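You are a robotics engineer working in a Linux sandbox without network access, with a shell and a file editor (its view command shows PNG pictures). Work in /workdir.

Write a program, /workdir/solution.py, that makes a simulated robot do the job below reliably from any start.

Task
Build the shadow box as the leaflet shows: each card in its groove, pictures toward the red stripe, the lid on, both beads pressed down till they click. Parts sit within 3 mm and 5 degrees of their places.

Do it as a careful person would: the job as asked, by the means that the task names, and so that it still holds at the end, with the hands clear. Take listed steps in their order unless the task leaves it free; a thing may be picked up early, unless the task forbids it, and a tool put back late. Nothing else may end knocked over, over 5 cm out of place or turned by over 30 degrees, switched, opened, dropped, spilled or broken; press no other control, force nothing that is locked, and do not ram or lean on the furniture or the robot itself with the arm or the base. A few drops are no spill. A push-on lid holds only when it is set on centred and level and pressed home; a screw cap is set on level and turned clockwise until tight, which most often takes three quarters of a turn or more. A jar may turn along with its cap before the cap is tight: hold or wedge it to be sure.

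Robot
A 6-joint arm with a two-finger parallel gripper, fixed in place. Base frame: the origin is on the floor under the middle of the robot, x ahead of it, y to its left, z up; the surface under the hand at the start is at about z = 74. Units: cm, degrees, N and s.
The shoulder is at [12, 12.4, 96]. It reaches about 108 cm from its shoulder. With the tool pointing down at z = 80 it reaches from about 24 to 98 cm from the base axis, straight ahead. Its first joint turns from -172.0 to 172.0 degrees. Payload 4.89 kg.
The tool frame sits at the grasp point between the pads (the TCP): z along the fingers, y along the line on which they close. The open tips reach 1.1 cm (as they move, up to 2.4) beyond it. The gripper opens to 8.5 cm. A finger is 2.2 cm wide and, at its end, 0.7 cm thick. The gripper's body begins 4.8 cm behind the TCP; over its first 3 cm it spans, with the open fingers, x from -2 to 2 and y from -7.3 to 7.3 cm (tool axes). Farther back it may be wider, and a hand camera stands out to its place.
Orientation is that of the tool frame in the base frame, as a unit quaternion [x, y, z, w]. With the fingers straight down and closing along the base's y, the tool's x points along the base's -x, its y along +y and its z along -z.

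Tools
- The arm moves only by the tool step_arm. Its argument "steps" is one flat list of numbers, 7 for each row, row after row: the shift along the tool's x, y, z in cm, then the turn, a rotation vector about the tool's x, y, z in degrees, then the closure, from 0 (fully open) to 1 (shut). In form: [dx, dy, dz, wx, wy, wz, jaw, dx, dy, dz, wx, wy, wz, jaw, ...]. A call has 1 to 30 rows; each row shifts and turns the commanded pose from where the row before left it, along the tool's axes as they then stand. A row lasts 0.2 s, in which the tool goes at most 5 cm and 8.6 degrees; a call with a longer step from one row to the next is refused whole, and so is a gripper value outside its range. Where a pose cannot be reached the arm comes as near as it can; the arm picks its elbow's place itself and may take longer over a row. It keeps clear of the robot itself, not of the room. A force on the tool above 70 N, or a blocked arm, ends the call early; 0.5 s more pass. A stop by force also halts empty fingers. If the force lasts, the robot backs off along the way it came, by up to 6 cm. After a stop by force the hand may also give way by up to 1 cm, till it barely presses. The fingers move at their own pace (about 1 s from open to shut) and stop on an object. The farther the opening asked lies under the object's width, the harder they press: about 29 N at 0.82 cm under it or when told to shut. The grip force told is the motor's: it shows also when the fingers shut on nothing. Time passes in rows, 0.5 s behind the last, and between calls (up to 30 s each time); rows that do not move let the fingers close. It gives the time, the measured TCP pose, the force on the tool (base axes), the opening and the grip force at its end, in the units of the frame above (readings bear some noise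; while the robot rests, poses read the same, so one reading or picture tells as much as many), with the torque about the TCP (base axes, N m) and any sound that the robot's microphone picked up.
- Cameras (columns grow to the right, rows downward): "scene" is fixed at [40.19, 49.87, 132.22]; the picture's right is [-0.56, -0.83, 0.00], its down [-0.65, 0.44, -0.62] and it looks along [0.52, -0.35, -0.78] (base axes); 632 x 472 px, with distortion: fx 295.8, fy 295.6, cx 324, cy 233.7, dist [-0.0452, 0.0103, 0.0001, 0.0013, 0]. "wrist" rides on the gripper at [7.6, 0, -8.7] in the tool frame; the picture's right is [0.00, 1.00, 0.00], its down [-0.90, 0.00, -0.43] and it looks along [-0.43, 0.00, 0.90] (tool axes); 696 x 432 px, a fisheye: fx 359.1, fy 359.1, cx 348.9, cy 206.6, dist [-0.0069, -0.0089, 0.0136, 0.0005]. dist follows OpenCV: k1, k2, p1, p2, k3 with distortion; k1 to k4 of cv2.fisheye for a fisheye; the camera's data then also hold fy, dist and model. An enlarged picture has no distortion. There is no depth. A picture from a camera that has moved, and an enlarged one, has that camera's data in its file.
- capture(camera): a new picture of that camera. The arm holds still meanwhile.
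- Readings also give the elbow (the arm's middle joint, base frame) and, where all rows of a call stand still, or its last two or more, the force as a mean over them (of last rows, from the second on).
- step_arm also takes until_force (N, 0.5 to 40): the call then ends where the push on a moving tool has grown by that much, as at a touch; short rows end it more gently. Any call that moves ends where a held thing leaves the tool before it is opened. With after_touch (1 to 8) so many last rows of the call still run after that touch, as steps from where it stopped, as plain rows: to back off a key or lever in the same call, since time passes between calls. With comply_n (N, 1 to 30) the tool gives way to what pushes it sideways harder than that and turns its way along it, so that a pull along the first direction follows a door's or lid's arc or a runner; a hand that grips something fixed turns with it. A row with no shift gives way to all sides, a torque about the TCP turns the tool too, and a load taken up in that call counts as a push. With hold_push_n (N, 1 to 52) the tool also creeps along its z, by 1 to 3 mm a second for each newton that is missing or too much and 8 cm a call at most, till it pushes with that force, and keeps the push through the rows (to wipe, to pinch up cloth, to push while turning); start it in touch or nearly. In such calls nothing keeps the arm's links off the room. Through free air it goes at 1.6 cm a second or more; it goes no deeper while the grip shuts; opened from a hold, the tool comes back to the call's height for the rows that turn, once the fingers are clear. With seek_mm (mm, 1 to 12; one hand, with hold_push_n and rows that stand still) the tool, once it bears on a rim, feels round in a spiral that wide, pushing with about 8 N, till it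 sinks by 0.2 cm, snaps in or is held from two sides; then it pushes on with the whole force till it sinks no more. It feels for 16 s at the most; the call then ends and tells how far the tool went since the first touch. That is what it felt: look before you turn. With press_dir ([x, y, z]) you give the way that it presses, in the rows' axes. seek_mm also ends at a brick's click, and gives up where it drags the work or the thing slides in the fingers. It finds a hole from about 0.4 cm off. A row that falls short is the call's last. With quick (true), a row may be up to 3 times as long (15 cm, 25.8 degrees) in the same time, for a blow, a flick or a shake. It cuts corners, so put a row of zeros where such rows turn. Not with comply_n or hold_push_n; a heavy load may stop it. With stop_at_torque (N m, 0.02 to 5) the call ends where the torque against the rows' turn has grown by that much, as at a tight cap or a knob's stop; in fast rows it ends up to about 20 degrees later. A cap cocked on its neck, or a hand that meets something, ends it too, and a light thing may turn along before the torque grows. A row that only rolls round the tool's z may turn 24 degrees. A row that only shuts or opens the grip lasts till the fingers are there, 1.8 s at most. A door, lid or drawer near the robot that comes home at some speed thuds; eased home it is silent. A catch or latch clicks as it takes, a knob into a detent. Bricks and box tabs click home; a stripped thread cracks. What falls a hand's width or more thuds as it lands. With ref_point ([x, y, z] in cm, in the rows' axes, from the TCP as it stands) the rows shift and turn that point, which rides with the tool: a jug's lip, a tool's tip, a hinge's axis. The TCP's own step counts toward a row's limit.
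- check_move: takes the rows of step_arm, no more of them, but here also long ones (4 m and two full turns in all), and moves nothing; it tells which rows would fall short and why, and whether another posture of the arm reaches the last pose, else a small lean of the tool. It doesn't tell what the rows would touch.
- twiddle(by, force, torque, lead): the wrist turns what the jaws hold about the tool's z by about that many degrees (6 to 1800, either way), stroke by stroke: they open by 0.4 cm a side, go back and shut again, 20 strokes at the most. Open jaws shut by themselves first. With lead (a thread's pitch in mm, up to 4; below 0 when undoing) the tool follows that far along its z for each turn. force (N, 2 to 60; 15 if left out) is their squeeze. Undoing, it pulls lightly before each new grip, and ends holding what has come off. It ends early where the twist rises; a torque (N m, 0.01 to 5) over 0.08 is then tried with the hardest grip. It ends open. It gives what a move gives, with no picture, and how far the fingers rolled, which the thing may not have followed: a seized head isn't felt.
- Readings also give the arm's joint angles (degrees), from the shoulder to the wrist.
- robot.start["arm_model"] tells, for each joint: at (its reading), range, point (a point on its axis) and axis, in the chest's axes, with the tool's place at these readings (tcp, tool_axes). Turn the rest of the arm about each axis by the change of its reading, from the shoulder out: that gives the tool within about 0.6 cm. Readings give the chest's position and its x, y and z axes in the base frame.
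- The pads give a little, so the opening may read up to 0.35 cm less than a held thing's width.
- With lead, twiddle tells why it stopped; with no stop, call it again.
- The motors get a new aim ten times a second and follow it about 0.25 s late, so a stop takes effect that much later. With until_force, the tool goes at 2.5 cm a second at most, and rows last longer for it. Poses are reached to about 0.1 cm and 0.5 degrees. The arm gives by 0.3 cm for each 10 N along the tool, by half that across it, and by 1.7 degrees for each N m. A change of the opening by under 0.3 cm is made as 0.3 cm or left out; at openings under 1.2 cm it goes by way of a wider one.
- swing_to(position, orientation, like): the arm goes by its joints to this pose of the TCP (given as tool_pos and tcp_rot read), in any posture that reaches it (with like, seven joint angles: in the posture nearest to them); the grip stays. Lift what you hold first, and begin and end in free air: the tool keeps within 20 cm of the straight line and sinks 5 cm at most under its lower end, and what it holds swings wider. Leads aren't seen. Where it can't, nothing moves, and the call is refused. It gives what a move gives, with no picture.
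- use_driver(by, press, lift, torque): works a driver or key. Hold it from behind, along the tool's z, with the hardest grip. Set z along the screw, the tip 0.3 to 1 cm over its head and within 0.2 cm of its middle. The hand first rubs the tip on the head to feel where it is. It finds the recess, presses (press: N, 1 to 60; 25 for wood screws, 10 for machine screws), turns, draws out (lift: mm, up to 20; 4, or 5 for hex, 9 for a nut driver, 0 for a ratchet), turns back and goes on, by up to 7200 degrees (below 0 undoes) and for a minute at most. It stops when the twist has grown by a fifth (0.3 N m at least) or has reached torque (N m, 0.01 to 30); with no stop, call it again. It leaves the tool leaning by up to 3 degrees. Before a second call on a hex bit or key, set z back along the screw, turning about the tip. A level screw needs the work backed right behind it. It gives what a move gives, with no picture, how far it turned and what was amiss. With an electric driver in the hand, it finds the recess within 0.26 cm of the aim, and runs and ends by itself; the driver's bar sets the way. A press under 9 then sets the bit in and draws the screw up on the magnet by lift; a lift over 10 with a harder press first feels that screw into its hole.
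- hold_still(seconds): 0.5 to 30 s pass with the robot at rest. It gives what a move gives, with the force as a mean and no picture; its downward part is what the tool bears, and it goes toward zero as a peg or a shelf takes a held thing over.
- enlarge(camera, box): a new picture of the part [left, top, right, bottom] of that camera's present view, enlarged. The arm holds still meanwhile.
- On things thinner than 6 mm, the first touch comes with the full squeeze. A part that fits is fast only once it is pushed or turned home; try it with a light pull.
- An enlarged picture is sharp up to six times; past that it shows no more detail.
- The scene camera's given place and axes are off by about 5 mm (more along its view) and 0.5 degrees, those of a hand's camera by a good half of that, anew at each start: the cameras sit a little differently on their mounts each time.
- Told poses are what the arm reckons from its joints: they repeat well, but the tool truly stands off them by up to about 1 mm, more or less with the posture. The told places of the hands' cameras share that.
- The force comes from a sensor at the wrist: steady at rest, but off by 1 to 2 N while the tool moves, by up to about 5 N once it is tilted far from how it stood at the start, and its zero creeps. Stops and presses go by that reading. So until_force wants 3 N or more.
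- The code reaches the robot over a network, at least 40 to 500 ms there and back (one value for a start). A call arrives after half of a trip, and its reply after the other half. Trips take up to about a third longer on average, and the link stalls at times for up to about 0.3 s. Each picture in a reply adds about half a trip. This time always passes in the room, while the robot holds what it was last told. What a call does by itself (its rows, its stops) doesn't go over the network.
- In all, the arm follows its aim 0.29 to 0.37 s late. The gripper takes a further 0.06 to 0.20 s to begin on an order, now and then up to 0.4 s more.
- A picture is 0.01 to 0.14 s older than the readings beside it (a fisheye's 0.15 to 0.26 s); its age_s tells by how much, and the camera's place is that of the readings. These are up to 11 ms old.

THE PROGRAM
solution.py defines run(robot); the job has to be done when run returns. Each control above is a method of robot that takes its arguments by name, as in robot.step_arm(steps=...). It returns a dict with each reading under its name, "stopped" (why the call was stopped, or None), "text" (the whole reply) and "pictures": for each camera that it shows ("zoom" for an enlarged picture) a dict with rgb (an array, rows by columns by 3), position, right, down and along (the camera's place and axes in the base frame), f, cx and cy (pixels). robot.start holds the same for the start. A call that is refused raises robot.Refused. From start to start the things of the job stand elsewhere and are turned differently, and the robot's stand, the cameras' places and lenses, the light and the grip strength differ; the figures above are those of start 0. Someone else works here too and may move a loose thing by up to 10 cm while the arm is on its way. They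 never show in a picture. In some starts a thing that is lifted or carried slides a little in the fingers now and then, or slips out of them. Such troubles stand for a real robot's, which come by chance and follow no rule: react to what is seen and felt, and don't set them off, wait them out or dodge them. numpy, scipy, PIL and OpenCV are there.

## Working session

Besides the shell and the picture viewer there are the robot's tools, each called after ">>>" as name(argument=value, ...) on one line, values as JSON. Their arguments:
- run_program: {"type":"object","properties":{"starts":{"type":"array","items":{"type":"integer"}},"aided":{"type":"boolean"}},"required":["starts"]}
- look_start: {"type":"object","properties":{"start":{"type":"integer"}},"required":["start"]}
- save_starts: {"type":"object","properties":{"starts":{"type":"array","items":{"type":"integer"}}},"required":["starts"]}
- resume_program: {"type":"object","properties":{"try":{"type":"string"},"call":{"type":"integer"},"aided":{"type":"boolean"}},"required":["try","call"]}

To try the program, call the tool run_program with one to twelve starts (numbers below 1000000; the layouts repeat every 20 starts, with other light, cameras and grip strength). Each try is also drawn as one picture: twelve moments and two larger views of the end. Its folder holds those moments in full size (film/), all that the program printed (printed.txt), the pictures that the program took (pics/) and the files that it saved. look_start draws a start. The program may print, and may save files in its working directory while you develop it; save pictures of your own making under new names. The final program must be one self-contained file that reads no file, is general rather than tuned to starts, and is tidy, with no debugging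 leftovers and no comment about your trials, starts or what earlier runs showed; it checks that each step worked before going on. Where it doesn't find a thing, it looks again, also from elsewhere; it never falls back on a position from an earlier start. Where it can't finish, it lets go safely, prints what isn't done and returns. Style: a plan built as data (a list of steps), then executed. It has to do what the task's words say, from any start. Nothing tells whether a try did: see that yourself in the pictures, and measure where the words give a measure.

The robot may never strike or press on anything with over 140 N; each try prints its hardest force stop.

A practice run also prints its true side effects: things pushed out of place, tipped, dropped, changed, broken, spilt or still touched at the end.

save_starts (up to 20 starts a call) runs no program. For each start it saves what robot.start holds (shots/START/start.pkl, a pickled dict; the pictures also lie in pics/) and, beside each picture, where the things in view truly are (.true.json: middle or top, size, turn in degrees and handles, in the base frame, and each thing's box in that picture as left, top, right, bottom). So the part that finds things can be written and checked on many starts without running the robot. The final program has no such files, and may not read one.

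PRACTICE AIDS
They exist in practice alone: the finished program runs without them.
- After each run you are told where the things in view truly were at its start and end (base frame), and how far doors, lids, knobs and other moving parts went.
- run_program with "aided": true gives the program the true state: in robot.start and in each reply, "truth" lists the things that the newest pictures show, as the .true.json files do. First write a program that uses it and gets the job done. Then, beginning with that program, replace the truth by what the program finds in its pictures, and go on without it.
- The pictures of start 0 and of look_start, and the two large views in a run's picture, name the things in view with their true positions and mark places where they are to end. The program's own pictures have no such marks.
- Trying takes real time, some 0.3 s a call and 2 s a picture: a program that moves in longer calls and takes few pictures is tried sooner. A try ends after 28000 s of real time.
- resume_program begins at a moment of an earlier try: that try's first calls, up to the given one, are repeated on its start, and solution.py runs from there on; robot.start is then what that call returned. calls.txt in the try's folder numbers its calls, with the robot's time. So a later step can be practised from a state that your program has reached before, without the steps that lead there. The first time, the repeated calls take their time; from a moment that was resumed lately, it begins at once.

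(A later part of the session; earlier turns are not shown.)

```bash
cd /workdir && cat src/30_vision.py
```

```text
# ---------------------------------------------------------------- pictures

class View:
    """A picture and its camera. `lens` corrects what is told: shift, turn and focal length in percent."""

    def __init__(self, picture, opening=None, lens=np.zeros(7), cast=np.zeros(3, np.float32)):
        self.picture, self.lens = picture, lens
        self.told = framed([picture[k] for k in ("right", "down", "along")], picture["position"])
        self.fingers = [] if opening is None else finger_solids(opening)
        self.log = cv2.GaussianBlur(np.log(picture["rgb"].astype(np.float32) + 20), (0, 0), 0.8) - cast
        self.size = np.array(self.log.shape[1::-1])

    @property
    def pose(self):
        return self.told @ nudge(self.lens)

    @property
    def eye(self):
        return self.pose[:3, 3]

    @property
    def tool(self):
        return self.told @ inv(MOUNT)

    def scale(self, point):
        """Pixels to a cm at this point."""
        return self.picture["f"] / norm(point - self.eye, axis=-1)

    def pixels(self, points, lens=None):
        """Where points of the base frame show in the picture."""
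        lens, p = self.lens if lens is None else lens, self.picture
        x, y, z = np.moveaxis(carry(inv(self.told @ nudge(lens)), points), -1, 0)
        z = np.maximum(z, 1e-3)
        a, b, d = x / z, y / z, p.get("dist")
        r2 = a * a + b * b + 1e-12
        if d is not None and p["model"] == "fisheye":
            t = np.arctan(np.sqrt(r2))
            k = t * np.polyval([*d[3::-1], 1], t * t) / np.sqrt(r2)
            a, b = a * k, b * k
        elif d is not None:
            k = np.polyval([d[4], d[1], d[0], 1], np.minimum(r2, 3))
            a, b = (a * k + 2 * d[2] * a * b + d[3] * (r2 + 2 * a * a),
                    b * k + 2 * d[3] * a * b + d[2] * (r2 + 2 * b * b))
        gain = 1 + lens[6] / 100
        return np.stack([p["cx"] + gain * p["f"] * a, p["cy"] + gain * p.get("fy", p["f"]) * b], -1)

    def rays(self, uv):
        """The directions in which places of an enlarged picture lie."""
        p = self.picture
        flat = (np.asarray(uv) - (p["cx"], p["cy"])) / (p["f"] * (1 + self.lens[6] / 100))
        return unit(np.insert(flat, 2, 1, axis=-1)) @ self.pose[:3, :3].T

    def sees(self, points, solids=()):
        """Which points lie in the picture, behind neither the fingers nor the solids."""
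        uv = self.pixels(points)
        seen = np.all((uv > 3) & (uv < self.size - 4), axis=1)
        cover = moved_solids(self.tool, self.fingers) + list(solids)
        seen[seen] = first_hit(self.eye, points[seen] - self.eye, cover) > 1
        return seen

    def sample(self, uv):
        """The logarithm of the colour at a two-dimensional array of pixel places."""
        return cv2.remap(self.log, uv.astype(np.float32), None, cv2.INTER_LINEAR, borderMode=cv2.BORDER_REPLICATE)

    @cached_property
    def grain(self):
        """For each pixel the doubled angle of the edge there, as a vector that is near 1 long at a clear edge."""
        gx, gy = (cv2.Sobel(self.log, cv2.CV_32F, i, 1 - i, scale=1 / 8) for i in (1, 0))
        xx, yy, xy = (gx * gx).sum(2), (gy * gy).sum(2), (gx * gy).sum(2)
        return np.dstack([yy - xx, -2 * xy]) / (xx + yy + 0.03 ** 2)[..., None]

    def agreement(self, a, b, blur):
        """How well edges of the picture run from points a toward points b close by, within `blur` cm."""
        uv = self.pixels(a)
        x, y = np.moveaxis(unit(self.pixels(b) - uv), -1, 0)
        grain = cv2.GaussianBlur(self.grain, (0, 0), blur * np.median(self.scale(a[:, 0])))
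        column, row = np.moveaxis(np.clip(np.round(uv), -1, self.size).astype(int), -1, 0)
        grain = np.pad(grain, ((0, 1), (0, 1), (0, 0)))[row, column]
        return grain[..., 0] * (x * x - y * y) + grain[..., 1] * 2 * x * y

    def edges_near(self, points, tangents, radius):
        """For each point of an edge: the picture's edge beside it, its normal, and whether there is one."""
        uv = self.pixels(points)
        along = self.pixels(points + 0.01 * tangents) - uv
        end_on = norm(along, axis=1) < 0.002 * self.scale(points)
        along = unit(along)
        normal = along[:, ::-1] * (-1, 1)
        offsets = np.arange(-radius - 1, radius + 1.01, 0.5)
        line = uv[:, None] + offsets[:, None] * normal[:, None]
        profile = np.mean([self.sample(line + t * along[:, None]) for t in (-3, -1.5, 0, 1.5, 3)], axis=0)
        slope = norm(profile[:, 2:] - profile[:, :-2], axis=2)
        before, here, after = slope[:, :-2], slope[:, 1:-1], slope[:, 2:]
        peaks, offsets = np.where((here > before) & (here >= after), here, 0), offsets[2:-2]
        weight = np.minimum(peaks, 0.15) * np.exp(-(offsets / radius) ** 2)
        best = np.arange(len(uv)), weight.argmax(1)
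        fine = 0.25 * (before[best] - after[best]) / np.minimum(before[best] - 2 * here[best] + after[best], -1e-6)
        return uv + (offsets[best[1]] + fine)[:, None] * normal, normal, (peaks[best] > 0.035) & ~end_on


def score_of(fit):
    return fit[1]


def solve(residuals, x, spread, steps):
    """Gauss-Newton steps that let outliers count little; x is drawn to zero by its `spread`."""
    for _ in range(steps):
        r = residuals(x)
        J = np.stack([(residuals(x + d) - r) / 1e-3 for d in 1e-3 * np.eye(len(x))], 1)
        weight, pull = 0.1 / (1 + r * r), 1 / np.square(spread)
        x = x - np.linalg.solve(J.T @ (J * weight[:, None]) + np.diag(pull), J.T @ (r * weight) + pull * x)
    return x


def fit_edges(views, shape, pose_of, x, spread, radii, cover=(), lens_of=lambda x, i: None):
    """Lays a shape on the edges of pictures. Its pose, and the lens of view i, are functions of x.

    Returns x and the support: the share of the shape's visible points that have an edge right at them.
    """
    def gaps(x):
        return np.concatenate([((views[i].pixels(carry(pose_of(x), points), lens_of(x, i)) - uv) * normal).sum(1)
                               for i, points, uv, normal in matches])

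    for radius in radii:
        T, matches, visible = pose_of(x), [], 0.0
        for i, view in enumerate(views):
            view.lens = view.lens if lens_of(x, i) is None else lens_of(x, i)
            edges = shape.outline(view, T)
            seen = view.sees(carry(T, edges.points), moved_solids(T, edges.solids) + list(cover))
            visible += seen.sum() + 0.03 * len(seen)
            if seen.any():
                points, tangents = edges.points[seen], edges.tangents[seen] @ T[:3, :3].T
                uv, normal, found = view.edges_near(carry(T, points), tangents, radius)
                matches.append((i, points[found], uv[found], normal[found]))
        if sum(len(points) for _, points, _, _ in matches) < 6:
            return x, 0.0
        x = solve(lambda x: gaps(x) * 4 / radius, x, spread, 3)
    return x, np.sum(np.abs(gaps(x)) < 1.2) / visible


def fit_pose(views, shape, guess, spread, radii, cover=()):
    """The pose of a shape near a guess, and its support."""
    x, support = fit_edges(views, shape, lambda x: guess @ nudge(x), np.zeros(6), spread, radii, cover)
    return guess @ nudge(x), support


def scores(view, points, tangents, poses, blur):
    """For each pose of these edge points, how well the view bears it out."""
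    return view.agreement(carry_all(poses, points), carry_all(poses, points + 0.01 * tangents), blur).mean(1)


def search_pose(views, shape, guess, spread, blur, cover=(), tries=2000):
    """Tries many poses round a guess, then ever closer round the best, and fits the winner."""
    random, best = np.random.default_rng(0), guess[None]
    for scale in 0.6 ** np.arange(5 + int(max(spread[:3]))):
        poses = np.repeat(best, tries // len(best), axis=0) @ nudges(random.normal(size=(tries, 6)) * spread * scale)
        score = np.zeros(tries)
        for view in views:
            edges = shape.outline(view, best[0])
            seen = view.sees(carry(best[0], edges.points), moved_solids(best[0], edges.solids) + list(cover))
            i = random.permutation(np.flatnonzero(seen))[:150]
            score += len(i) and len(i) * scores(view, edges.points[i], edges.tangents[i], poses, blur * scale)
        best = poses[np.argsort(-score)[:40]]
    return fit_pose(views, shape, best[0], spread, (5, 3, 2), cover)


def calibrate(views, case, cover):
    """The correction of the hand's camera and the case's pose on which views of it agree, and the support."""
    def case_of(x):
        return case @ nudge([*x[7:10], 0, 0, x[10]])

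    def gaps(x):
        return np.concatenate([view.pixels(carry(case_of(x), points), x[:7]) - uv for view, uv in places]).ravel() / 10

    points, spread = CASE.points[::10], [0.3] * 6 + [0.6] + [1] * 4
    singly = [search_pose([view], CASE, case, [0.5, 0.5, 0.4, 0.3, 0.3, 0.7], 0.3, cover) for view in views]
    places = [(view, view.pixels(carry(pose, points))) for view, (pose, _) in zip(views, singly)]
    x, support = fit_edges(views, CASE, case_of, solve(gaps, np.zeros(11), spread, 6), spread, (5, 3, 2), cover,
                           lens_of=lambda x, i: x[:7])
    return x[:7], case_of(x), support


def match_flat(view, area, reach, cell, headings, feature, patches):
    """Searches the plane of the pose `area`, within `reach` (x, y) of it, for a pattern of rectangles.

    A patch is (x0, x1, y0, y1, weight); the weighted means of the feature are summed. Returns pose and score.
    """
    margin = np.abs(np.array(patches)[:, :4]).max() + cell
    half = int((np.hypot(*reach) + margin) / cell)
    n, pad = 2 * half + 1, int(margin / cell)
    grid = np.dstack([*np.meshgrid(*[np.arange(-half, half + 1) * cell] * 2, indexing="ij"), np.zeros((n, n))])
    points = carry(area, grid)
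    seen = view.sees(points.reshape(-1, 3)).reshape(n, n)
    if not seen.any():
        return area, 0.0
    values = feature(view.sample(view.pixels(points)))
    values = np.where(seen, values - values[seen].mean(), 0).astype(np.float32)
    inner, best = grid[pad:n - pad, pad:n - pad], (area, -np.inf)
    for heading in headings:
        sums = cv2.integral(cv2.warpAffine(values, cv2.getRotationMatrix2D((half, half), -heading, 1), (n, n)))
        score = 0
        for *bounds, weight in patches:
            i0, i1, j0, j1 = np.round(np.array(bounds) / cell + 0.5).astype(int) + pad
            window = [[sums[i:i + n - 2 * pad, j:j + n - 2 * pad] for j in (j0, j1)] for i in (i0, i1)]
            score += weight * (window[1][1] - window[1][0] - window[0][1] + window[0][0]) / ((i1 - i0) * (j1 - j0))
        score[np.any(np.abs(carry(spin("z", heading), inner)[..., :2]) > reach, axis=2)] = -np.inf
        at = np.unravel_index(score.argmax(), score.shape)
        if score[at] > best[1]:
            best = area @ spin("z", heading) @ shift(*inner[at]), score[at]
    return best


def redness(log):
    return log[..., 0] - log[..., 1]


def find_board(view):
    """The rough pose of the light board on the table, its back away from the robot, and the support."""
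    x0, x1, y0, y1 = BOARD
    wide = (x1 - x0) / 2
    patches = [(-wide, wide, y0, y1, 1), (-wide - 3, -wide, y0, y1, -0.35), (wide, wide + 3, y0, y1, -0.35),
               (-wide, wide, y0 - 3, y0, -0.15), (-wide, wide, y1, y1 + 3, -0.15)]

    def wood(log):
        return np.minimum(redness(log), np.percentile(redness(view.log), 80)) + 0.15 * log[..., 1].clip(4.5, 5.3)

    area = shift(45, 0, TABLE_Z + BOARD_THICKNESS)
    pose, _ = match_flat(view, area, (50, 85), 1.0, np.arange(-90, 90, 2), wood, patches)
    if pose[:2, 0] @ pose[:2, 3] < 0:
        pose = pose @ spin("z", 180)
    return fit_pose([view], BARE_BOARD, pose @ shift(wide - x1), [3, 3, 0.01, 0.01, 0.01, 3], (8, 5, 3, 2))


def find_leaflet(view, kit):
    """The pose of the leaflet behind the board, which is redder than the table, and the support."""
    def paper(log):
        return (redness(log) - BACK_LOOK[0]).clip(-0.14, -0.04)

    w = LEAFLET_HALF
    patches = [(0, 4, -w, w, 1), (-1.5, 0, -w, w, -0.4), (0, 4, -w - 5, -w - 1, -0.15), (0, 4, w + 1, w + 5, -0.15)]
    area = kit @ shift(BOARD[1] + 9, 0, -BOARD_THICKNESS)
    pose, _ = match_flat(view, area, (8, 20), 0.5, np.arange(-20, 21), paper, patches)
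    return search_pose([view], LEAFLET, pose, [0.2, 0.7, 0.01, 0.01, 0.01, 0.5], 0.4)


def tinted(view, uv, looks):
    """Which pixel places have the tint of one of the looks."""
    log = view.sample(uv)
    tints = (log - log[..., 1:2])[..., ::2]
    return np.any([norm(tints - look[:2], axis=-1) < 0.04 + 0.3 * norm(look) for look in looks], axis=0)


def straight_edges(view, looks):
    """The rays to both ends of the long straight edges in an enlarged picture that have these looks on a side."""
    layers = [np.clip((view.log[..., c] - 3) * 97, 0, 255).astype(np.uint8) for c in (0, 2)]
    found = [cv2.createLineSegmentDetector().detect(layer)[0] for layer in layers]
    ends = np.vstack([np.zeros((1, 1, 4))] + [f for f in found if f is not None]).reshape(-1, 2, 2)
    along, aside = np.linspace(ends[:, 0], ends[:, 1], 9, axis=1), unit(np.diff(ends, axis=1))[..., ::-1] * (-4, 4)
    rays = view.rays(ends[np.any([tinted(view, along + s * aside, looks).mean(1) > 0.5 for s in (1, -1)], axis=0)])
    return rays[norm(rays[:, 0] - rays[:, 1], axis=1) > 0.05]


def edges_in_space(views, looks, known):
    """The end points of such edges on which the views agree, and which lie on none of the known solids."""
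    found = [np.zeros((0, 2, 3))]
    for (first, a), (second, b) in permutations([(view, straight_edges(view, looks)) for view in views], 2):
        planes = unit(np.cross(b[:, 0], b[:, 1]))
        ranges = (planes @ (second.eye - first.eye)) / (a @ planes.T + 1e-9)
        ends = (first.eye + ranges[..., None] * a[:, :, None]).transpose(0, 2, 1, 3)
        toward = unit(ends.mean(2) - second.eye)
        fits = np.all((ends[..., 2] > TABLE_Z - 0.3) & (ends[..., 2] < TABLE_Z + 26), axis=2)
        fits &= norm(toward - unit(b.sum(1)), axis=2) < 0.5 * norm(b[:, 0] - b[:, 1], axis=1)
        found.append(ends[fits & (norm(ends[:, :, 0] - ends[:, :, 1], axis=2) < 18)])
    ends = np.vstack(found)
    points = np.linspace(ends[:, 0], ends[:, 1], 9, axis=1)
    free = np.median(distance_to(known, points), axis=1) > 0.2
    ends, points = ends[free], points[free]
    if not len(ends):
        return ends
    agreed = sum(view.agreement(points[:, :-1], points[:, 1:], 0.1).mean(1) for view in views) / len(views)
    return ends[np.argsort(-agreed * norm(ends[:, 0] - ends[:, 1], axis=1) ** 0.3)[:200]]


def fit_plate(views, shape, half, guess, ground, known):
    """The pose of a flat thing near a guess, and the support. A weak fit is also tried swung about each edge."""
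    spread, cover = [0.3, 0.3, 0.3, 2, 2, 2], ground + known
    fits = [search_pose(views, shape, guess, spread, 0.25, cover)]
    if 0.3 < fits[0][1] < 0.75:
        for side, angle in product((0, 90, 180, 270), range(-36, 37, 6)):
            swung = fits[0][0] @ edge_of(half, side) @ spin("y", angle) @ inv(edge_of(half, side))
            if distance_to(ground, carry(swung, shape.points)).min() > -0.4:
                fits.append(fit_pose(views, shape, swung, spread, (6, 4, 2), cover))
    return max(fits, key=score_of)


def find_plates(views, shape, half, looks, ground, known):
    """Fits (pose, support, likeness) of a flat thing of this half size and these looks, clear of the known solids."""
    def likeness(pose):
        return max(look_score(views, pose @ shift(z=face), half, sides, known) for sides in {looks, looks[::-1]})

    def clear(poses):
        gaps = distance_to(known, carry_all(poses, rim.points))
        return (gaps.min(1) > -0.7) & (np.median(gaps, axis=1) > 0.15)

    poses, face = [], shape.points[:, 2].max()
    for ends, (along, across) in product(edges_in_space(views, looks, known), (half, half[::-1])):
        for a, b in (ends, ends[::-1]):
            x = unit(b - a)
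            y = unit(np.cross((0.01, 0.02, 1), x))
            rolls = nudges(np.outer(np.arange(0, 360, 6), (0, 0, 0, 1, 0, 0)))
            middle = shift(along, across) @ spin("z", 0 if along == half[0] else 90)
            poses.append(framed([x, y, np.cross(x, y)], a) @ rolls @ middle)
    if not poses:
        return []
    poses = np.vstack(poses)
    poses[poses[:, 2, 2] < 0] @= spin("x", 180)
    rim = Shape.of([block(-half[0], half[0], -half[1], half[1], 0, 1e-3)], 1.5)
    poses = poses[distance_to(ground, carry_all(poses, rim.points[:4])).min(1) > -0.6]
    score = sum(scores(view, rim.points[4:], rim.tangents[4:], poses, 0.25) for view in views)
    poses, score = poses[np.argsort(-score)[:8000]], -np.sort(-score)[:8000]
    border = carry_all(poses, rim.points[4:] * 0.92)
    score += sum(tinted(view, view.pixels(border), looks).mean(1) for view in views)
    poses = poses[np.argsort(-score)[:1500]]
    poses, fits = poses[clear(poses)], []
    for _ in range(60):
        if not len(poses) or len(fits) > 7 or any(support * alike > 0.75 for _, support, alike in fits):
            break
        guess = poses[0] @ shift(z=-face)
        parallel = np.abs(np.sum(poses[:, :3, :3] * guess[:3, :3], axis=1)).min(1) > 0.99
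        poses = poses[~parallel | (norm((poses - poses[0])[:, :3, 3], axis=1) > 0.9)]
        if likeness(guess) > 0.2:
            pose, support = search_pose(views, shape, guess, [0.3, 0.3, 0.3, 2, 2, 2], 0.25, ground + known)
            fits += [(pose, support, min(2 * likeness(pose), 1))] if clear(pose[None])[0] else []
    return fits


def mark_score(views, name, pose, cover):
    """How well the lines of this card's window or print show at the pose."""
    marks, total = CARD_MARKS[name], [0.0] * 10
    for view in views:
        points = carry(pose, marks.points)
        seen = view.sees(points, moved_solids(pose, marks.solids) + cover)
        if seen.any() and abs(unit(view.eye - pose[:3, 3]) @ pose[:3, 2]) > 0.3:
            ahead = carry(pose, marks.points + 0.01 * marks.tangents)
            total += view.agreement(points[seen, None], ahead[seen, None], 0.08).ravel().tolist()
    return np.mean(total)


def look_score(views, pose, half, looks, cover):
    """The share of a flat thing's border that has the looks of its face and back; less where little of it shows."""
    x, y = np.subtract(half, 0.45)
    border, alike, total = carry(pose, Shape.of([block(-x, x, -y, y, 0, 1e-3)], 0.6).points), 0.0, 0.4
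    for view in views:
        seen, facing = view.sees(border, cover), unit(view.eye - pose[:3, 3]) @ pose[:3, 2]
        if abs(facing) > 0.25 and seen.sum() > 20:
            log, look = view.sample(view.pixels(border)[None])[0][seen], looks[int(facing < 0)]
            tints = (log - log[:, 1:2])[:, ::2]
            shown = np.insert(tints, 2, 2 * np.median(norm(np.diff(tints, axis=0), axis=1)), axis=1)
            alike += abs(facing) * np.sum(norm(shown - look, axis=1) < 0.05 + 0.3 * norm(look)) / len(border)
            total += abs(facing) * seen.mean()
    return alike / total


def knob_vote(view, pose, cover):
    """Above zero where a knob shows just as this pose of the lid has it, below where it fails to."""
    rim = KNOB.outline(view, pose)
    seen = view.sees(carry(pose, rim.points), moved_solids(pose, LID.solids[:-1]) + cover)
    return seen.any() and seen.mean() * (scores(view, rim.points[seen], rim.tangents[seen], pose[None], 0.06)[0] - 0.25)


def edge_end(view, end, onward, reach, sharp):
    """The ray to where the edge of a card seen edge on ends: to the first sharp step within reach of `end`, or None."""
    uv, ahead = view.pixels([end, end + 0.01 * onward])
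    along = unit(ahead - uv) * view.scale(end)
    middle = uv + np.outer(np.linspace(-reach, reach, 140), along)
    strip = view.sample(middle + np.linspace(-0.05, 0.05, 5)[:, None, None] * along[::-1] * (-1, 1)).mean(0)
    strip = cv2.blur(strip, (1, 5))
    step = norm(strip[8:] - strip[:-8], axis=1)
    first = np.argmax(step > sharp)
    return view.rays(middle[4 + first + step[first:first + 8].argmax()]) if step[first] > sharp else None


def sight_held_card(view, pose):
    """The pose of a card that may have slid and swung in the fingers, as far as the two ends of its edge tell it."""
    high, wide = CARD_HALF
    tool, outward = view.tool, pose[:3, 1] * np.sign(carry(inv(pose), view.eye)[1])
    ray = edge_end(view, carry(tool, (PAD_HALF, 0, TIP - 1.5)), -outward, 0.9, 0.27)
    if ray is not None:
        entry = view.eye + ray * (PAD_HALF - carry(inv(tool), view.eye)[0]) / (ray @ tool[:3, 0])
        pose = pose @ shift(carry(inv(pose), entry)[0] - high)
    grip, corner = tool @ shift(z=TIP - 1), carry(pose, (-high, 0, 0)) + wide * outward
    ray = edge_end(view, corner, -pose[:3, 0], 1.7, 0.11)
    if ray is None:
        return pose
    normal = np.cross(ray, tool[:3, 1])
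    swing = (view.eye - corner) @ normal / (np.cross(tool[:3, 1], corner - grip[:3, 3]) @ normal)
    return grip @ spin("y", np.degrees(swing)) @ inv(grip) @ pose


def spot_beads(view, solids):
    """The rough places of round red things of a bead's size that rest on the solids."""
    red, places = (redness(view.log) > BEAD_REDNESS).astype(np.uint8), []
    for outline in cv2.findContours(red, cv2.RETR_EXTERNAL, cv2.CHAIN_APPROX_NONE)[0]:
        middle, radius = cv2.minEnclosingCircle(outline)
        if len(outline) > 25 and cv2.contourArea(cv2.convexHull(outline)) > 1.8 * radius ** 2:
            ray = view.rays([middle])
            place = view.eye + ray[0] * (min(first_hit(view.eye, ray, solids)[0], 200) - BEAD_RADIUS / abs(ray[0, 2]))
            if 0.75 < radius / view.scale(place) / BEAD_RADIUS < 1.7:
                places.append(place)
    return places


def crossing(eyes, points):
    """Where the lines of sight from the eyes through the points come closest together."""
    rays = unit(np.subtract(points, eyes))
    across = np.eye(3) - rays[:, :, None] * rays[:, None]
    return np.linalg.solve(across.sum(0), np.einsum("nij,nj->i", across, eyes))


def hole_vote(view, pose):
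    """Above zero where a dark hole shows just as this pose of the bead has it, below where it fails to."""
    if unit(pose[:3, 3] - view.eye) @ pose[:3, 2] < 0.3:
        return 0.0
    rings = np.array([ring(0, 0, BEAD_PROFILE[0][0], radius)[:, 0] for radius in (0.2, 0.6)])
    inside, around = view.sample(view.pixels(carry(pose, rings)))[..., 0]
    return np.clip(around - inside, 0, 0.4).mean() - 0.12


def sight_bead(view, guess, known):
    """The pose of a bead near a guess, and the support. Of its place, the `known` axes give its distance."""
    pose, support = search_pose([view], BEAD, guess, [0.2, 0.2, 0.3, 0.01, 0.01, 0.01], 0.1)
    ray, gap = pose[:3, 3] - view.eye, (guess - pose)[:3, 3]
    return shift(*ray * (ray[known] @ gap[known]) / (ray[known] @ ray[known])) @ pose, support


def fit_bead(views, place, cover):
    """The pose of a bead near a place, in whichever way it rests, and the support."""
    lens, spread, fits = views[0].lens, [0.3, 0.3, 0.3, 15, 15, 1] + [0.06] * 2 * len(views), []
    for guess in (shift(*place) @ rest for rest in BEAD_RESTS):
        x, support = fit_edges(views, BEAD, lambda x: guess @ nudge(x), np.zeros(len(spread)), spread, (14, 9, 6, 4, 3),
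                               cover, lens_of=lambda x, i: lens + np.pad(x[6 + 2 * i:8 + 2 * i], (0, 5)))
        fits.append((guess @ nudge(x), support, sum(hole_vote(view, guess @ nudge(x)) for view in views)))
    return max(fits, key=lambda fit: fit[1] + 0.5 * fit[2])[:2]
```

```bash
cd /workdir && cat src/50_arm.py src/55_bench.py
```

```text
# ---------------------------------------------------------------- the arm

class Chain:
    """The arm's joints, to tell beforehand whether and in which posture a path can be followed."""

    def __init__(self, start):
        model = start["arm_model"]
        chest = framed(start["chest axes"], start["chest position"])
        self.used = np.flatnonzero(np.any(model["axis"], axis=1))
        self.rest, self.limits = np.array(model["at"])[self.used], np.array(model["range"])[self.used]
        self.points = carry(chest, np.array(model["point"])[self.used])
        self.axes = np.array(model["axis"])[self.used] @ chest[:3, :3].T
        self.tool = chest @ framed(model["tool_axes"], model["tcp"])

    def posture(self, joints):
        """The tool's pose, and a point and the direction of each joint's axis."""
        T, points, axes = np.eye(4), [], []
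        for point, axis, turn in zip(self.points, self.axes, joints - self.rest):
            points.append(carry(T, point))
            axes.append(T[:3, :3] @ axis)
            T = T @ nudge([*point, *axis * turn]) @ shift(*-point)
        return T @ self.tool, np.array(points), np.array(axes)

    def reach(self, target, joints):
        """The joint angles for a pose near the given ones, or None."""
        for _ in range(8):
            T, points, axes = self.posture(joints)
            error = (step_between(T, target).reshape(2, 3) @ T[:3, :3].T).ravel()
            J = np.vstack([np.radians(np.cross(axes, T[:3, 3] - points)).T, axes.T])
            if np.abs(error).max() < 0.05:
                inside = np.all((joints > self.limits[:, 0] + 4) & (joints < self.limits[:, 1] - 4))
                return joints if inside and np.linalg.svd(J, compute_uv=False)[-1] > 0.06 else None
            joints = joints + np.linalg.solve(J.T @ J + 1e-3 * np.eye(6), J.T @ error)
        return None

    def follow(self, path, joints):
        """The joint angles along a path, or None where it leaves the reach or whips a joint round."""
        postures = []
        for target in path:
            before, joints = joints, self.reach(target, joints)
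            if joints is None or np.abs(joints - before).max() > 25:
                return None
            postures.append(joints)
        return postures

    def wrist_points(self, joints):
        """Points along the forearm and the wrist."""
        points = self.posture(joints)[1][2:]
        return np.concatenate([np.linspace(a, b, 5) for a, b in zip(points, points[1:])])


def line(A, B, stride, turn=7.5):
    """Poses from A (left out) to B on a straight line. The hand twists the way that spares its last joint."""
    def split(T):
        arm = np.degrees(np.arctan2(T[1, 3], T[0, 3]) - np.arcsin(SHOULDER_OFFSET / max(np.hypot(*T[:2, 3]), 20)))
        twist = np.degrees(np.arctan2(T[1, 0] + T[0, 1], T[0, 0] - T[1, 1]))
        return np.r_[T[:3, 3], arm + (twist - arm) % 360, step_between(pointing_down(twist), T)[3:]]

    a, b = split(A), split(B)
    if norm(step_between(A, B)[3:]) < 20:
        b[3] = a[3] + (b[3] - a[3] + 180) % 360 - 180
    n = int(max(norm((b - a)[:3]) / stride, norm((b - a)[3:]) / turn)) + 1
    return [shift(*v[:3]) @ pointing_down(v[3]) @ nudge([0, 0, 0, *v[4:]]) for v in np.linspace(a, b, n + 1)[1:]]


def route(A, B, height):
    """The three legs of a way from A to B: straight up to the height, across, and straight down."""
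    corners = [A] + [shift(z=max(0, height - T[2, 3])) @ T for T in (A, B)] + [B]
    return [[] if np.allclose(P, Q) else line(P, Q, stride) for P, Q, stride in zip(corners, corners[1:], (2, 3, 2))]


class Arm:
    """Moves the tool through poses, works the fingers and takes the pictures."""

    def __init__(self, robot):
        self.robot, self.reading, self.chain = robot, robot.start, Chain(robot.start)
        self.jaw, self.clicked, self.offset = 0.0, False, np.zeros(3)
        self.lens, self.cast = np.zeros(7), np.zeros(3, np.float32)

    @property
    def pose(self):
        axes = Rotation.from_quat(self.reading["tcp_rot"]).as_matrix().T
        return framed(axes, self.reading["tool_pos"] + self.offset)

    @property
    def joints(self):
        return np.array(self.reading["joint angles"])[self.chain.used]

    @property
    def opening(self):
        return self.reading["gripper_width"]

    @property
    def force(self):
        return np.array(self.reading.get("mean force", self.reading["force"]))

    def follow(self, path, **options):
        """Runs through the poses. Returns whether something in the way stopped the hand."""
        poses = [self.pose] + list(path)
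        rows = [[*step_between(A, B), self.jaw] for A, B in zip(poses, poses[1:])]
        for i in range(0, len(rows), 30):
            self.reading = self.robot.step_arm(steps=np.ravel(rows[i:i + 30]).tolist(), **options)
            self.clicked |= "snap" in self.reading["text"]
            if "left the tool" in (self.reading["stopped"] or ""):
                raise Trouble("it slipped out of the fingers")
            if self.reading["stopped"]:
                return True
        return False

    def slide(self, target, stride=1.5, force=None):
        """Goes straight to a pose, or until it meets the force. Returns whether it did."""
        return self.follow(line(self.pose, target, stride), **({"until_force": force} if force else {}))

    def rise(self, by, stride=1.5, force=None):
        return self.slide(shift(z=by) @ self.pose, stride, force)

    def lower(self, by, stride, force):
        return self.rise(-by, stride, force)

    def settle(self, target, point):
        """Brings the tool to a pose, and then a point of it (tool's frame) exactly to its place."""
        self.slide(target, 1.0)
        for _ in range(3):
            error = carry(target, point) - carry(self.pose, point)
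            if norm(error) < 0.025:
                break
            self.slide(shift(*error) @ self.pose)

    def press_till_click(self):
        """Presses down ever harder and eases off again. Returns whether it clicked or bore the full push."""
        for _ in range(8):
            if not self.clicked and self.force[2] < FULL_PUSH:
                self.rise(-0.25, 0.1)
        push = max(self.force[2], 0)
        self.rise(0.025 * push, 0.2)
        return self.clicked or push >= FULL_PUSH

    def open_to(self, opening):
        self.jaw = float(np.clip(1 - opening / FULL_OPENING, 0, 1))
        self.reading = self.robot.step_arm(steps=[0, 0, 0, 0, 0, 0, self.jaw] * 3)

    def look(self, points=None, margin=0.0):
        """A picture of the hand's camera; with points, an enlarged one that takes them in with a margin."""
        self.reading = self.robot.hold_still(seconds=0.5)
        if points is None:
            picture = self.robot.capture(camera="wrist")["pictures"]["wrist"]
        else:
            whole = View(self.robot.start["pictures"]["wrist"], lens=self.lens)
            whole.told = self.pose @ MOUNT
            uv = whole.pixels(points)
            half = min(np.ptp(uv, axis=0).max() / 2 + 10 + margin * whole.scale(points[0]), whole.size.min() / 2)
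            middle = np.clip((uv.min(0) + uv.max(0)) / 2, half, whole.size - half)
            box = [int(v) for v in (*middle - half, *middle + half)]
            picture = self.robot.enlarge(camera="wrist", box=box)["pictures"]["zoom"]
        view = View(picture, self.opening, self.lens, self.cast)
        self.offset = view.tool[:3, 3] - self.reading["tool_pos"]
        return view

    def look_from_room(self):
        return View(self.robot.capture(camera="scene")["pictures"]["scene"])


# ---------------------------------------------------------------- the place of work

# Sides to look from, as the hand's heading in the kit's frame and its lean.
WIDE_SIDES = [(180, 20), (125, 5), (235, 5), (180, -10), (90, 0), (270, 0), (150, 20), (210, 20), (90, -20), (270, -20)]
CLOSE_SIDES = [(180, 25), (90, 25), (270, 25), (0, 20), (135, 25), (225, 25), (45, 20), (315, 20),
               (180, 0), (90, 0), (270, 0), (90, -30), (270, -30), (45, -30), (0, -30)]
HOVER = 3.0
FEELING_ROUND = [(0, 0), (0, 0), (0, 1), (0, -1), (1, 0), (-1, 0), (1, 1), (-1, -1), (1, -1), (-1, 1)]


class Part:
    """A loose thing and where it was seen last."""

    def __init__(self, shape, name=None):
        self.shape, self.name, self.pose = shape, name, None
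        self.sure, self.done = False, False

    def points(self, pose=None):
        return carry(self.pose if pose is None else pose, self.shape.points)


# A way to take a part, in the part's frame: the tool's pose as the fingers shut, where its approach starts,
# its pose once the part has settled in the grip, and (in the base frame) poses that the part may be put down in.
Grasp = namedtuple("Grasp", "pose before hold goals")


def viewpoint(target, heading, lean, distance):
    """The tool's pose from which the hand's camera sees the target well clear of the fingers."""
    sight = np.add(CAMERA_PLACE, distance * np.array([-0.26, 0, 0.965]))
    return shift(*target) @ pointing_down(heading, lean) @ shift(*-sight)


class Bench:
    """Knows where things are, and moves the hand between them."""

    def __init__(self, robot):
        self.arm, self.kit = Arm(robot), np.eye(4)
        self.parts = {name: Part(CARD, name) for name in CARD_LINES}
        self.parts.update({"lid": Part(LID), "first bead": Part(BEAD), "second bead": Part(BEAD),
                           "leaflet": Part(leaflet_shape(0.5)), "case": Part(ROUGH_CASE)})
        self.case, self.beads = self.parts["case"], [part for part in self.parts.values() if part.shape is BEAD]
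        self.held, self.in_hand, self.failed = None, None, []
        self.troubles, self.attempt = (Trouble, robot.Refused), 0

    def loose(self, *left_out):
        """The solids of the loose things."""
        parts = [part for part in self.parts.values() if part.pose is not None and part not in left_out]
        poses = [self.arm.pose @ self.in_hand if part is self.held else part.pose for part in parts]
        return [solid for part, pose in zip(parts, poses) for solid in moved_solids(pose, part.shape.solids)]

    def things(self, *left_out):
        return moved_solids(self.kit, FITTINGS) + self.loose(*left_out)

    def ground(self):
        return moved_solids(self.kit, GROUND)

    def room(self, poses, opening, *left_out, load=()):
        """For each pose of the tool, how far the hand and its load stay from everything else."""
        balls = np.vstack([hand_balls(round(opening, 1)), np.insert(np.reshape(load, (-1, 3)), 3, 0.8, axis=1)])
        points = carry_all(np.reshape(poses, (-1, 4, 4)), balls[:, :3])
        return (distance_to(self.ground() + self.things(self.held, *left_out), points) - balls[:, 3]).min(1)

    def wrist_room(self, postures):
        wrist = np.vstack([self.arm.chain.wrist_points(posture) for posture in postures])
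        return distance_to(self.ground() + self.things(self.held), wrist).min()

    def way(self, start, joints, target, opening, *left_out, load=()):
        """A free path that the arm can follow and the joint angles at its end, or None."""
        if any(near(target, pose, 0.5, 4) for pose in self.failed):
            return None
        ends = min(self.room([start, target], opening, *left_out).min() - 0.1, -0.2 if self.held else 0.3)
        routes = (route(start, target, self.kit[2, 3] + height) for height in (0, 10, 15, 19, 23, 27, 32, 38, 44))
        free = (up + across + down for up, across, down in routes
                if self.room(across + [(up or [start])[-1]], opening, *left_out, load=load).min() > 0.8
                and self.room(up + down + [target], opening, *left_out).min() > ends)
        for path in islice(free, 3):
            postures = self.arm.chain.follow([start] + path, joints)
            if postures and self.wrist_room(postures[::-2]) > min(7, self.wrist_room([joints]) - 0.5):
                return path, postures[-1]
        return None

    def try_to_go(self, target):
        """Travels to the pose if there is a free way. Returns whether there was."""
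        arm = self.arm
        load = () if self.held is None else self.held.points(self.in_hand)[::4]
        way = self.way(arm.pose, arm.joints, target, arm.opening, load=load)
        if way and (arm.follow(way[0]) or not near(arm.pose, target, 1, 3)):
            self.failed.append(target)
            raise Trouble("the hand was stopped on its way")
        return bool(way)

    def go(self, targets):
        """Travels to the first of the poses that there is a way to, and returns its number."""
        for i, target in enumerate(targets):
            if self.room(target, self.arm.opening)[0] > 0.1 and self.try_to_go(target):
                return i
        raise Trouble("the hand can't get there")

    def look_from(self, sides, count, points, distance, in_sight=0.0, margin=0.0):
        """Pictures of the points from the first so many sides (heading, lean) that the arm gets to."""
        views, middle = [], (points.min(0) + points.max(0)) / 2
        for heading, lean in sides:
            pose = viewpoint(middle, heading_of(self.kit) + heading, lean, distance)
            eye = carry(pose, CAMERA_PLACE)
            free = np.mean(first_hit(eye, points - eye, self.things()) > 0.9)
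            useful = len(views) < count and free >= in_sight
            if useful and self.room(pose, FULL_OPENING)[0] > 1.5 and self.try_to_go(pose):
                if self.arm.jaw:
                    self.arm.open_to(FULL_OPENING)
                views.append(self.arm.look(points, margin))
        return views

    def look_round(self, place):
        """Wide pictures of the surroundings of a place, from several sides."""
        points = ring(*place[:2], self.kit[2, 3] + 3, 19)[:, 0]
        return self.look_from(np.add(WIDE_SIDES, (17, 8)) if self.attempt % 2 else WIDE_SIDES, 4, points, 46)

    def move_case(self, pose):
        """Notes where the case stands, with all that is fitted to it."""
        motion = pose @ inv(self.case.pose)
        for part in self.parts.values():
            if part.done or part is self.case:
                part.pose = motion @ part.pose

    def find_kit(self):
        """Finds the board from afar, then it and the case from close by, and tunes the hand's camera on the case."""
        arm = self.arm
        kit, support = find_board(arm.look_from_room())
        self.kit = self.case.pose = kit if support > 0.4 else shift(60, 0, TABLE_Z + BOARD_THICKNESS)
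        arm.open_to(FULL_OPENING)
        for x, y in ((-12, 0), (-12, 25), (-12, -25), (-22, 0)):
            if self.try_to_go(self.kit @ shift(x, y, 38) @ pointing_down(180)):
                view = arm.look()
                kit, support = max((fit_pose([view], BARE_BOARD, guess, [3, 3, 0.3, 0.01, 0.01, 3], (20, 12, 8, 5, 3))
                                    for guess in (self.kit, find_board(view)[0])), key=score_of)
                if support > 0.45:
                    break
        else:
            raise Trouble("the board wasn't found")
        self.kit = self.case.pose = kit
        wood = view.sample(view.pixels(carry(kit, np.linspace(BARE_BOARD.points, BARE_BOARD.points / 2, 5)[1:])))
        arm.cast = arm.cast + np.median(wood - wood[..., 1:2], axis=(0, 1))
        self.parts["leaflet"].pose, _ = find_leaflet(View(view.picture, arm.opening, cast=arm.cast), kit)
        self.fit_case([view], 0.5)
        sides = [(145, 25), (215, 25), (270, -5), (90, -5), (180, 10), (180, 30)]
        views = self.look_from(sides, 4, self.case.points(), 29 + self.attempt)
        if len(views) < 3:
            raise Trouble("the hand can't get round the case")
        lens, case, support = calibrate(views, self.case.pose, self.loose(self.case))
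        if support < 0.45:
            raise Trouble("the views of the case don't agree")
        arm.lens, self.case.pose = lens, case
        self.kit = case if near(kit, case, 1.2, 2) else shift(z=case[2, 3] - kit[2, 3]) @ kit

    def fit_board(self, views):
        spread = [0.3, 0.3, 1e-3, 1e-3, 1e-3, 0.4]
        kit, support = fit_pose(views, BOARD_WITH_STANDS, self.kit, spread, (12, 8, 5, 3, 2), self.loose())
        if support > 0.35:
            self.kit = kit

    def fit_case(self, views, needed):
        """Measures anew just where the case stands, seeking it farther off if it has moved."""
        lid, cover = self.parts["lid"], self.loose(self.case, *[part for part in self.parts.values() if part.done])
        shape, spread = CLOSED_CASE if lid.done else CASE, np.array([0.3, 0.3, 1e-3, 1e-3, 1e-3, 0.6])
        fits = [fit_pose(views, shape, self.case.pose, spread, (7, 5, 3, 2), cover)]
        for factor, blur, tries in ((2, 0.3, 2000), (16, 0.8, 20000)):
            if fits[-1][1] < needed:
                fits.append(search_pose(views, shape, self.case.pose, factor * spread, blur, cover, tries))
        pose, support = max(fits, key=score_of)
        if support < 0.35:
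            raise Trouble("the case isn't where it was")
        self.move_case(pose)

    def track_case(self):
        """Looks at the case from where the hand is, and returns that view. The case must be close to where it was."""
        before, view = self.case.pose, self.arm.look(np.vstack([self.case.points(), self.arm.pose[:3, 3]]))
        self.fit_case([view], 0.5)
        if not near(before, self.case.pose, 1, 4):
            raise Trouble("the case has been moved")
        return view

    def choose_grasp(self, part, opening, release, grasps):
        """The first of the grasps, with a goal of it, that the hand has room and reach for; else None."""
        arm = self.arm
        for first in range(0, len(grasps), 60):
            batch = grasps[first:first + 60]
            for grasp, room in zip(batch, self.room([part.pose @ grasp.pose for grasp in batch], opening, part)):
                before = part.pose @ grasp.before
                approach = room > 0.03 and line(before, part.pose @ grasp.pose, 0.7)
                if not approach or self.room([before] + approach, opening, part).min() < 0.03:
                    continue
                goals = [goal for goal in grasp.goals if self.room(goal @ grasp.hold, release, part)[0] > 0]
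                way = goals and self.way(arm.pose, arm.joints, before, opening)
                postures = way and arm.chain.follow(approach, way[1])
                load = part.points(inv(grasp.hold))[::4]
                for goal in goals[:6] if postures else ():
                    if self.way(approach[-1], postures[-1], goal @ grasp.hold, release, part, load=load):
                        return grasp, goal
        return None

    def take(self, part, opening, grasp, widths, look_again, margin=0.0):
        """Goes to the part, measures it once more, grips it and lifts it a little."""
        arm = self.arm
        arm.open_to(opening)
        self.go([part.pose @ grasp.before])
        pose, support = look_again(arm.look(part.points(), margin))
        if support < 0.3 or norm(pose[:3, 3] - part.pose[:3, 3]) > 0.8:
            raise Trouble("it isn't where it was")
        part.pose = pose
        arm.settle(pose @ grasp.before, [0, 0, TIP])
        if arm.slide(pose @ grasp.pose, 0.4, force=4) and not near(arm.pose, pose @ grasp.pose, 0.3, 3):
            self.failed.append(pose @ grasp.before)
            arm.slide(pose @ grasp.before)
            raise Trouble("the fingers met something")
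        arm.open_to(0)
        if not widths[0] < arm.opening < widths[1]:
            self.failed.append(pose @ grasp.before)
            arm.open_to(opening)
            arm.slide(pose @ grasp.before)
            raise Trouble("the fingers missed it")
        self.held, self.in_hand = part, inv(grasp.hold)
        if arm.rise(2.5, 0.5, force=8) and arm.rise(1.5, 0.5, force=8):
            self.failed.append(pose @ grasp.before)
            arm.slide(pose @ grasp.pose, 0.5, force=25)
            self.let_go(opening)
            raise Trouble("it is caught")

    def note_held(self, pose, support):
        """Notes how the held part was seen to sit in the fingers."""
        if support < 0.42:
            raise Trouble("it has slid too far in the fingers")
        self.in_hand = inv(self.arm.pose) @ pose

    def held_pose(self):
        return self.arm.pose @ self.in_hand

    def height_over(self, goal):
        return (self.held_pose() - goal)[2, 3]

    def sink(self, goal, height, stride):
        """Lowers the held part to a height over the goal, also past a mere rub. Returns whether it met a stop."""
        for _ in range(4):
            before = self.height_over(goal)
            if self.arm.opening < 0.1:
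                raise Trouble("it slipped out of the fingers")
            if not self.arm.lower(before - height, stride, 4.5):
                return False
            if self.height_over(goal) < 0.15 or self.height_over(goal) > before - 0.15:
                break
        return True

    def fit_in(self, place, measure, depth, step):
        """Lowers the held part into a place that deep, feeling round in steps where it stands up on a rim.

        Before each go, `measure` looks from just above; `place` tells the pose that the part is to have.
        """
        for x, y in FEELING_ROUND:
            self.go([shift(z=depth + HOVER) @ place() @ inv(self.in_hand)])
            measure()
            goal = shift(*self.kit[:3, :3] @ (step * x, step * y, 0)) @ place()
            foot = carry(inv(goal), [*goal[:2, 3], self.held.points(goal)[:, 2].min()])
            self.arm.settle(shift(z=depth + HOVER - 0.8) @ goal @ inv(self.in_hand), carry(self.in_hand, foot))
            legs = [(depth - 1, 0.12), (1.5, 0.5)] * (depth > 3) + [(-1, 0.1)]
            any(self.sink(goal, height, stride) for height, stride in legs)
            if self.height_over(goal) < min(depth - 0.5, 2.5):
                return
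            slid = max(self.height_over(goal) - depth, 0)
            self.in_hand = inv(self.arm.pose) @ shift(z=-slid) @ self.held_pose()
            self.arm.rise(depth + HOVER - self.height_over(goal), 0.7)
        raise Trouble("it doesn't go into its place")

    def let_go(self, opening):
        """Opens the fingers and draws them back."""
        self.held.pose, self.held = self.held_pose(), None
        self.arm.open_to(opening)
        self.arm.slide(self.arm.pose @ shift(z=-3), 0.7)

    def set_down(self, goal, opening):
        """Carries the held part over the goal, lowers it till it rests and lets go."""
        self.go([shift(z=2.5) @ goal @ inv(self.in_hand)])
        self.arm.settle(shift(z=2.5) @ goal @ inv(self.in_hand), self.in_hand[:3, 3])
        self.arm.lower(3.3, 0.15, 3)
        self.let_go(opening)
```

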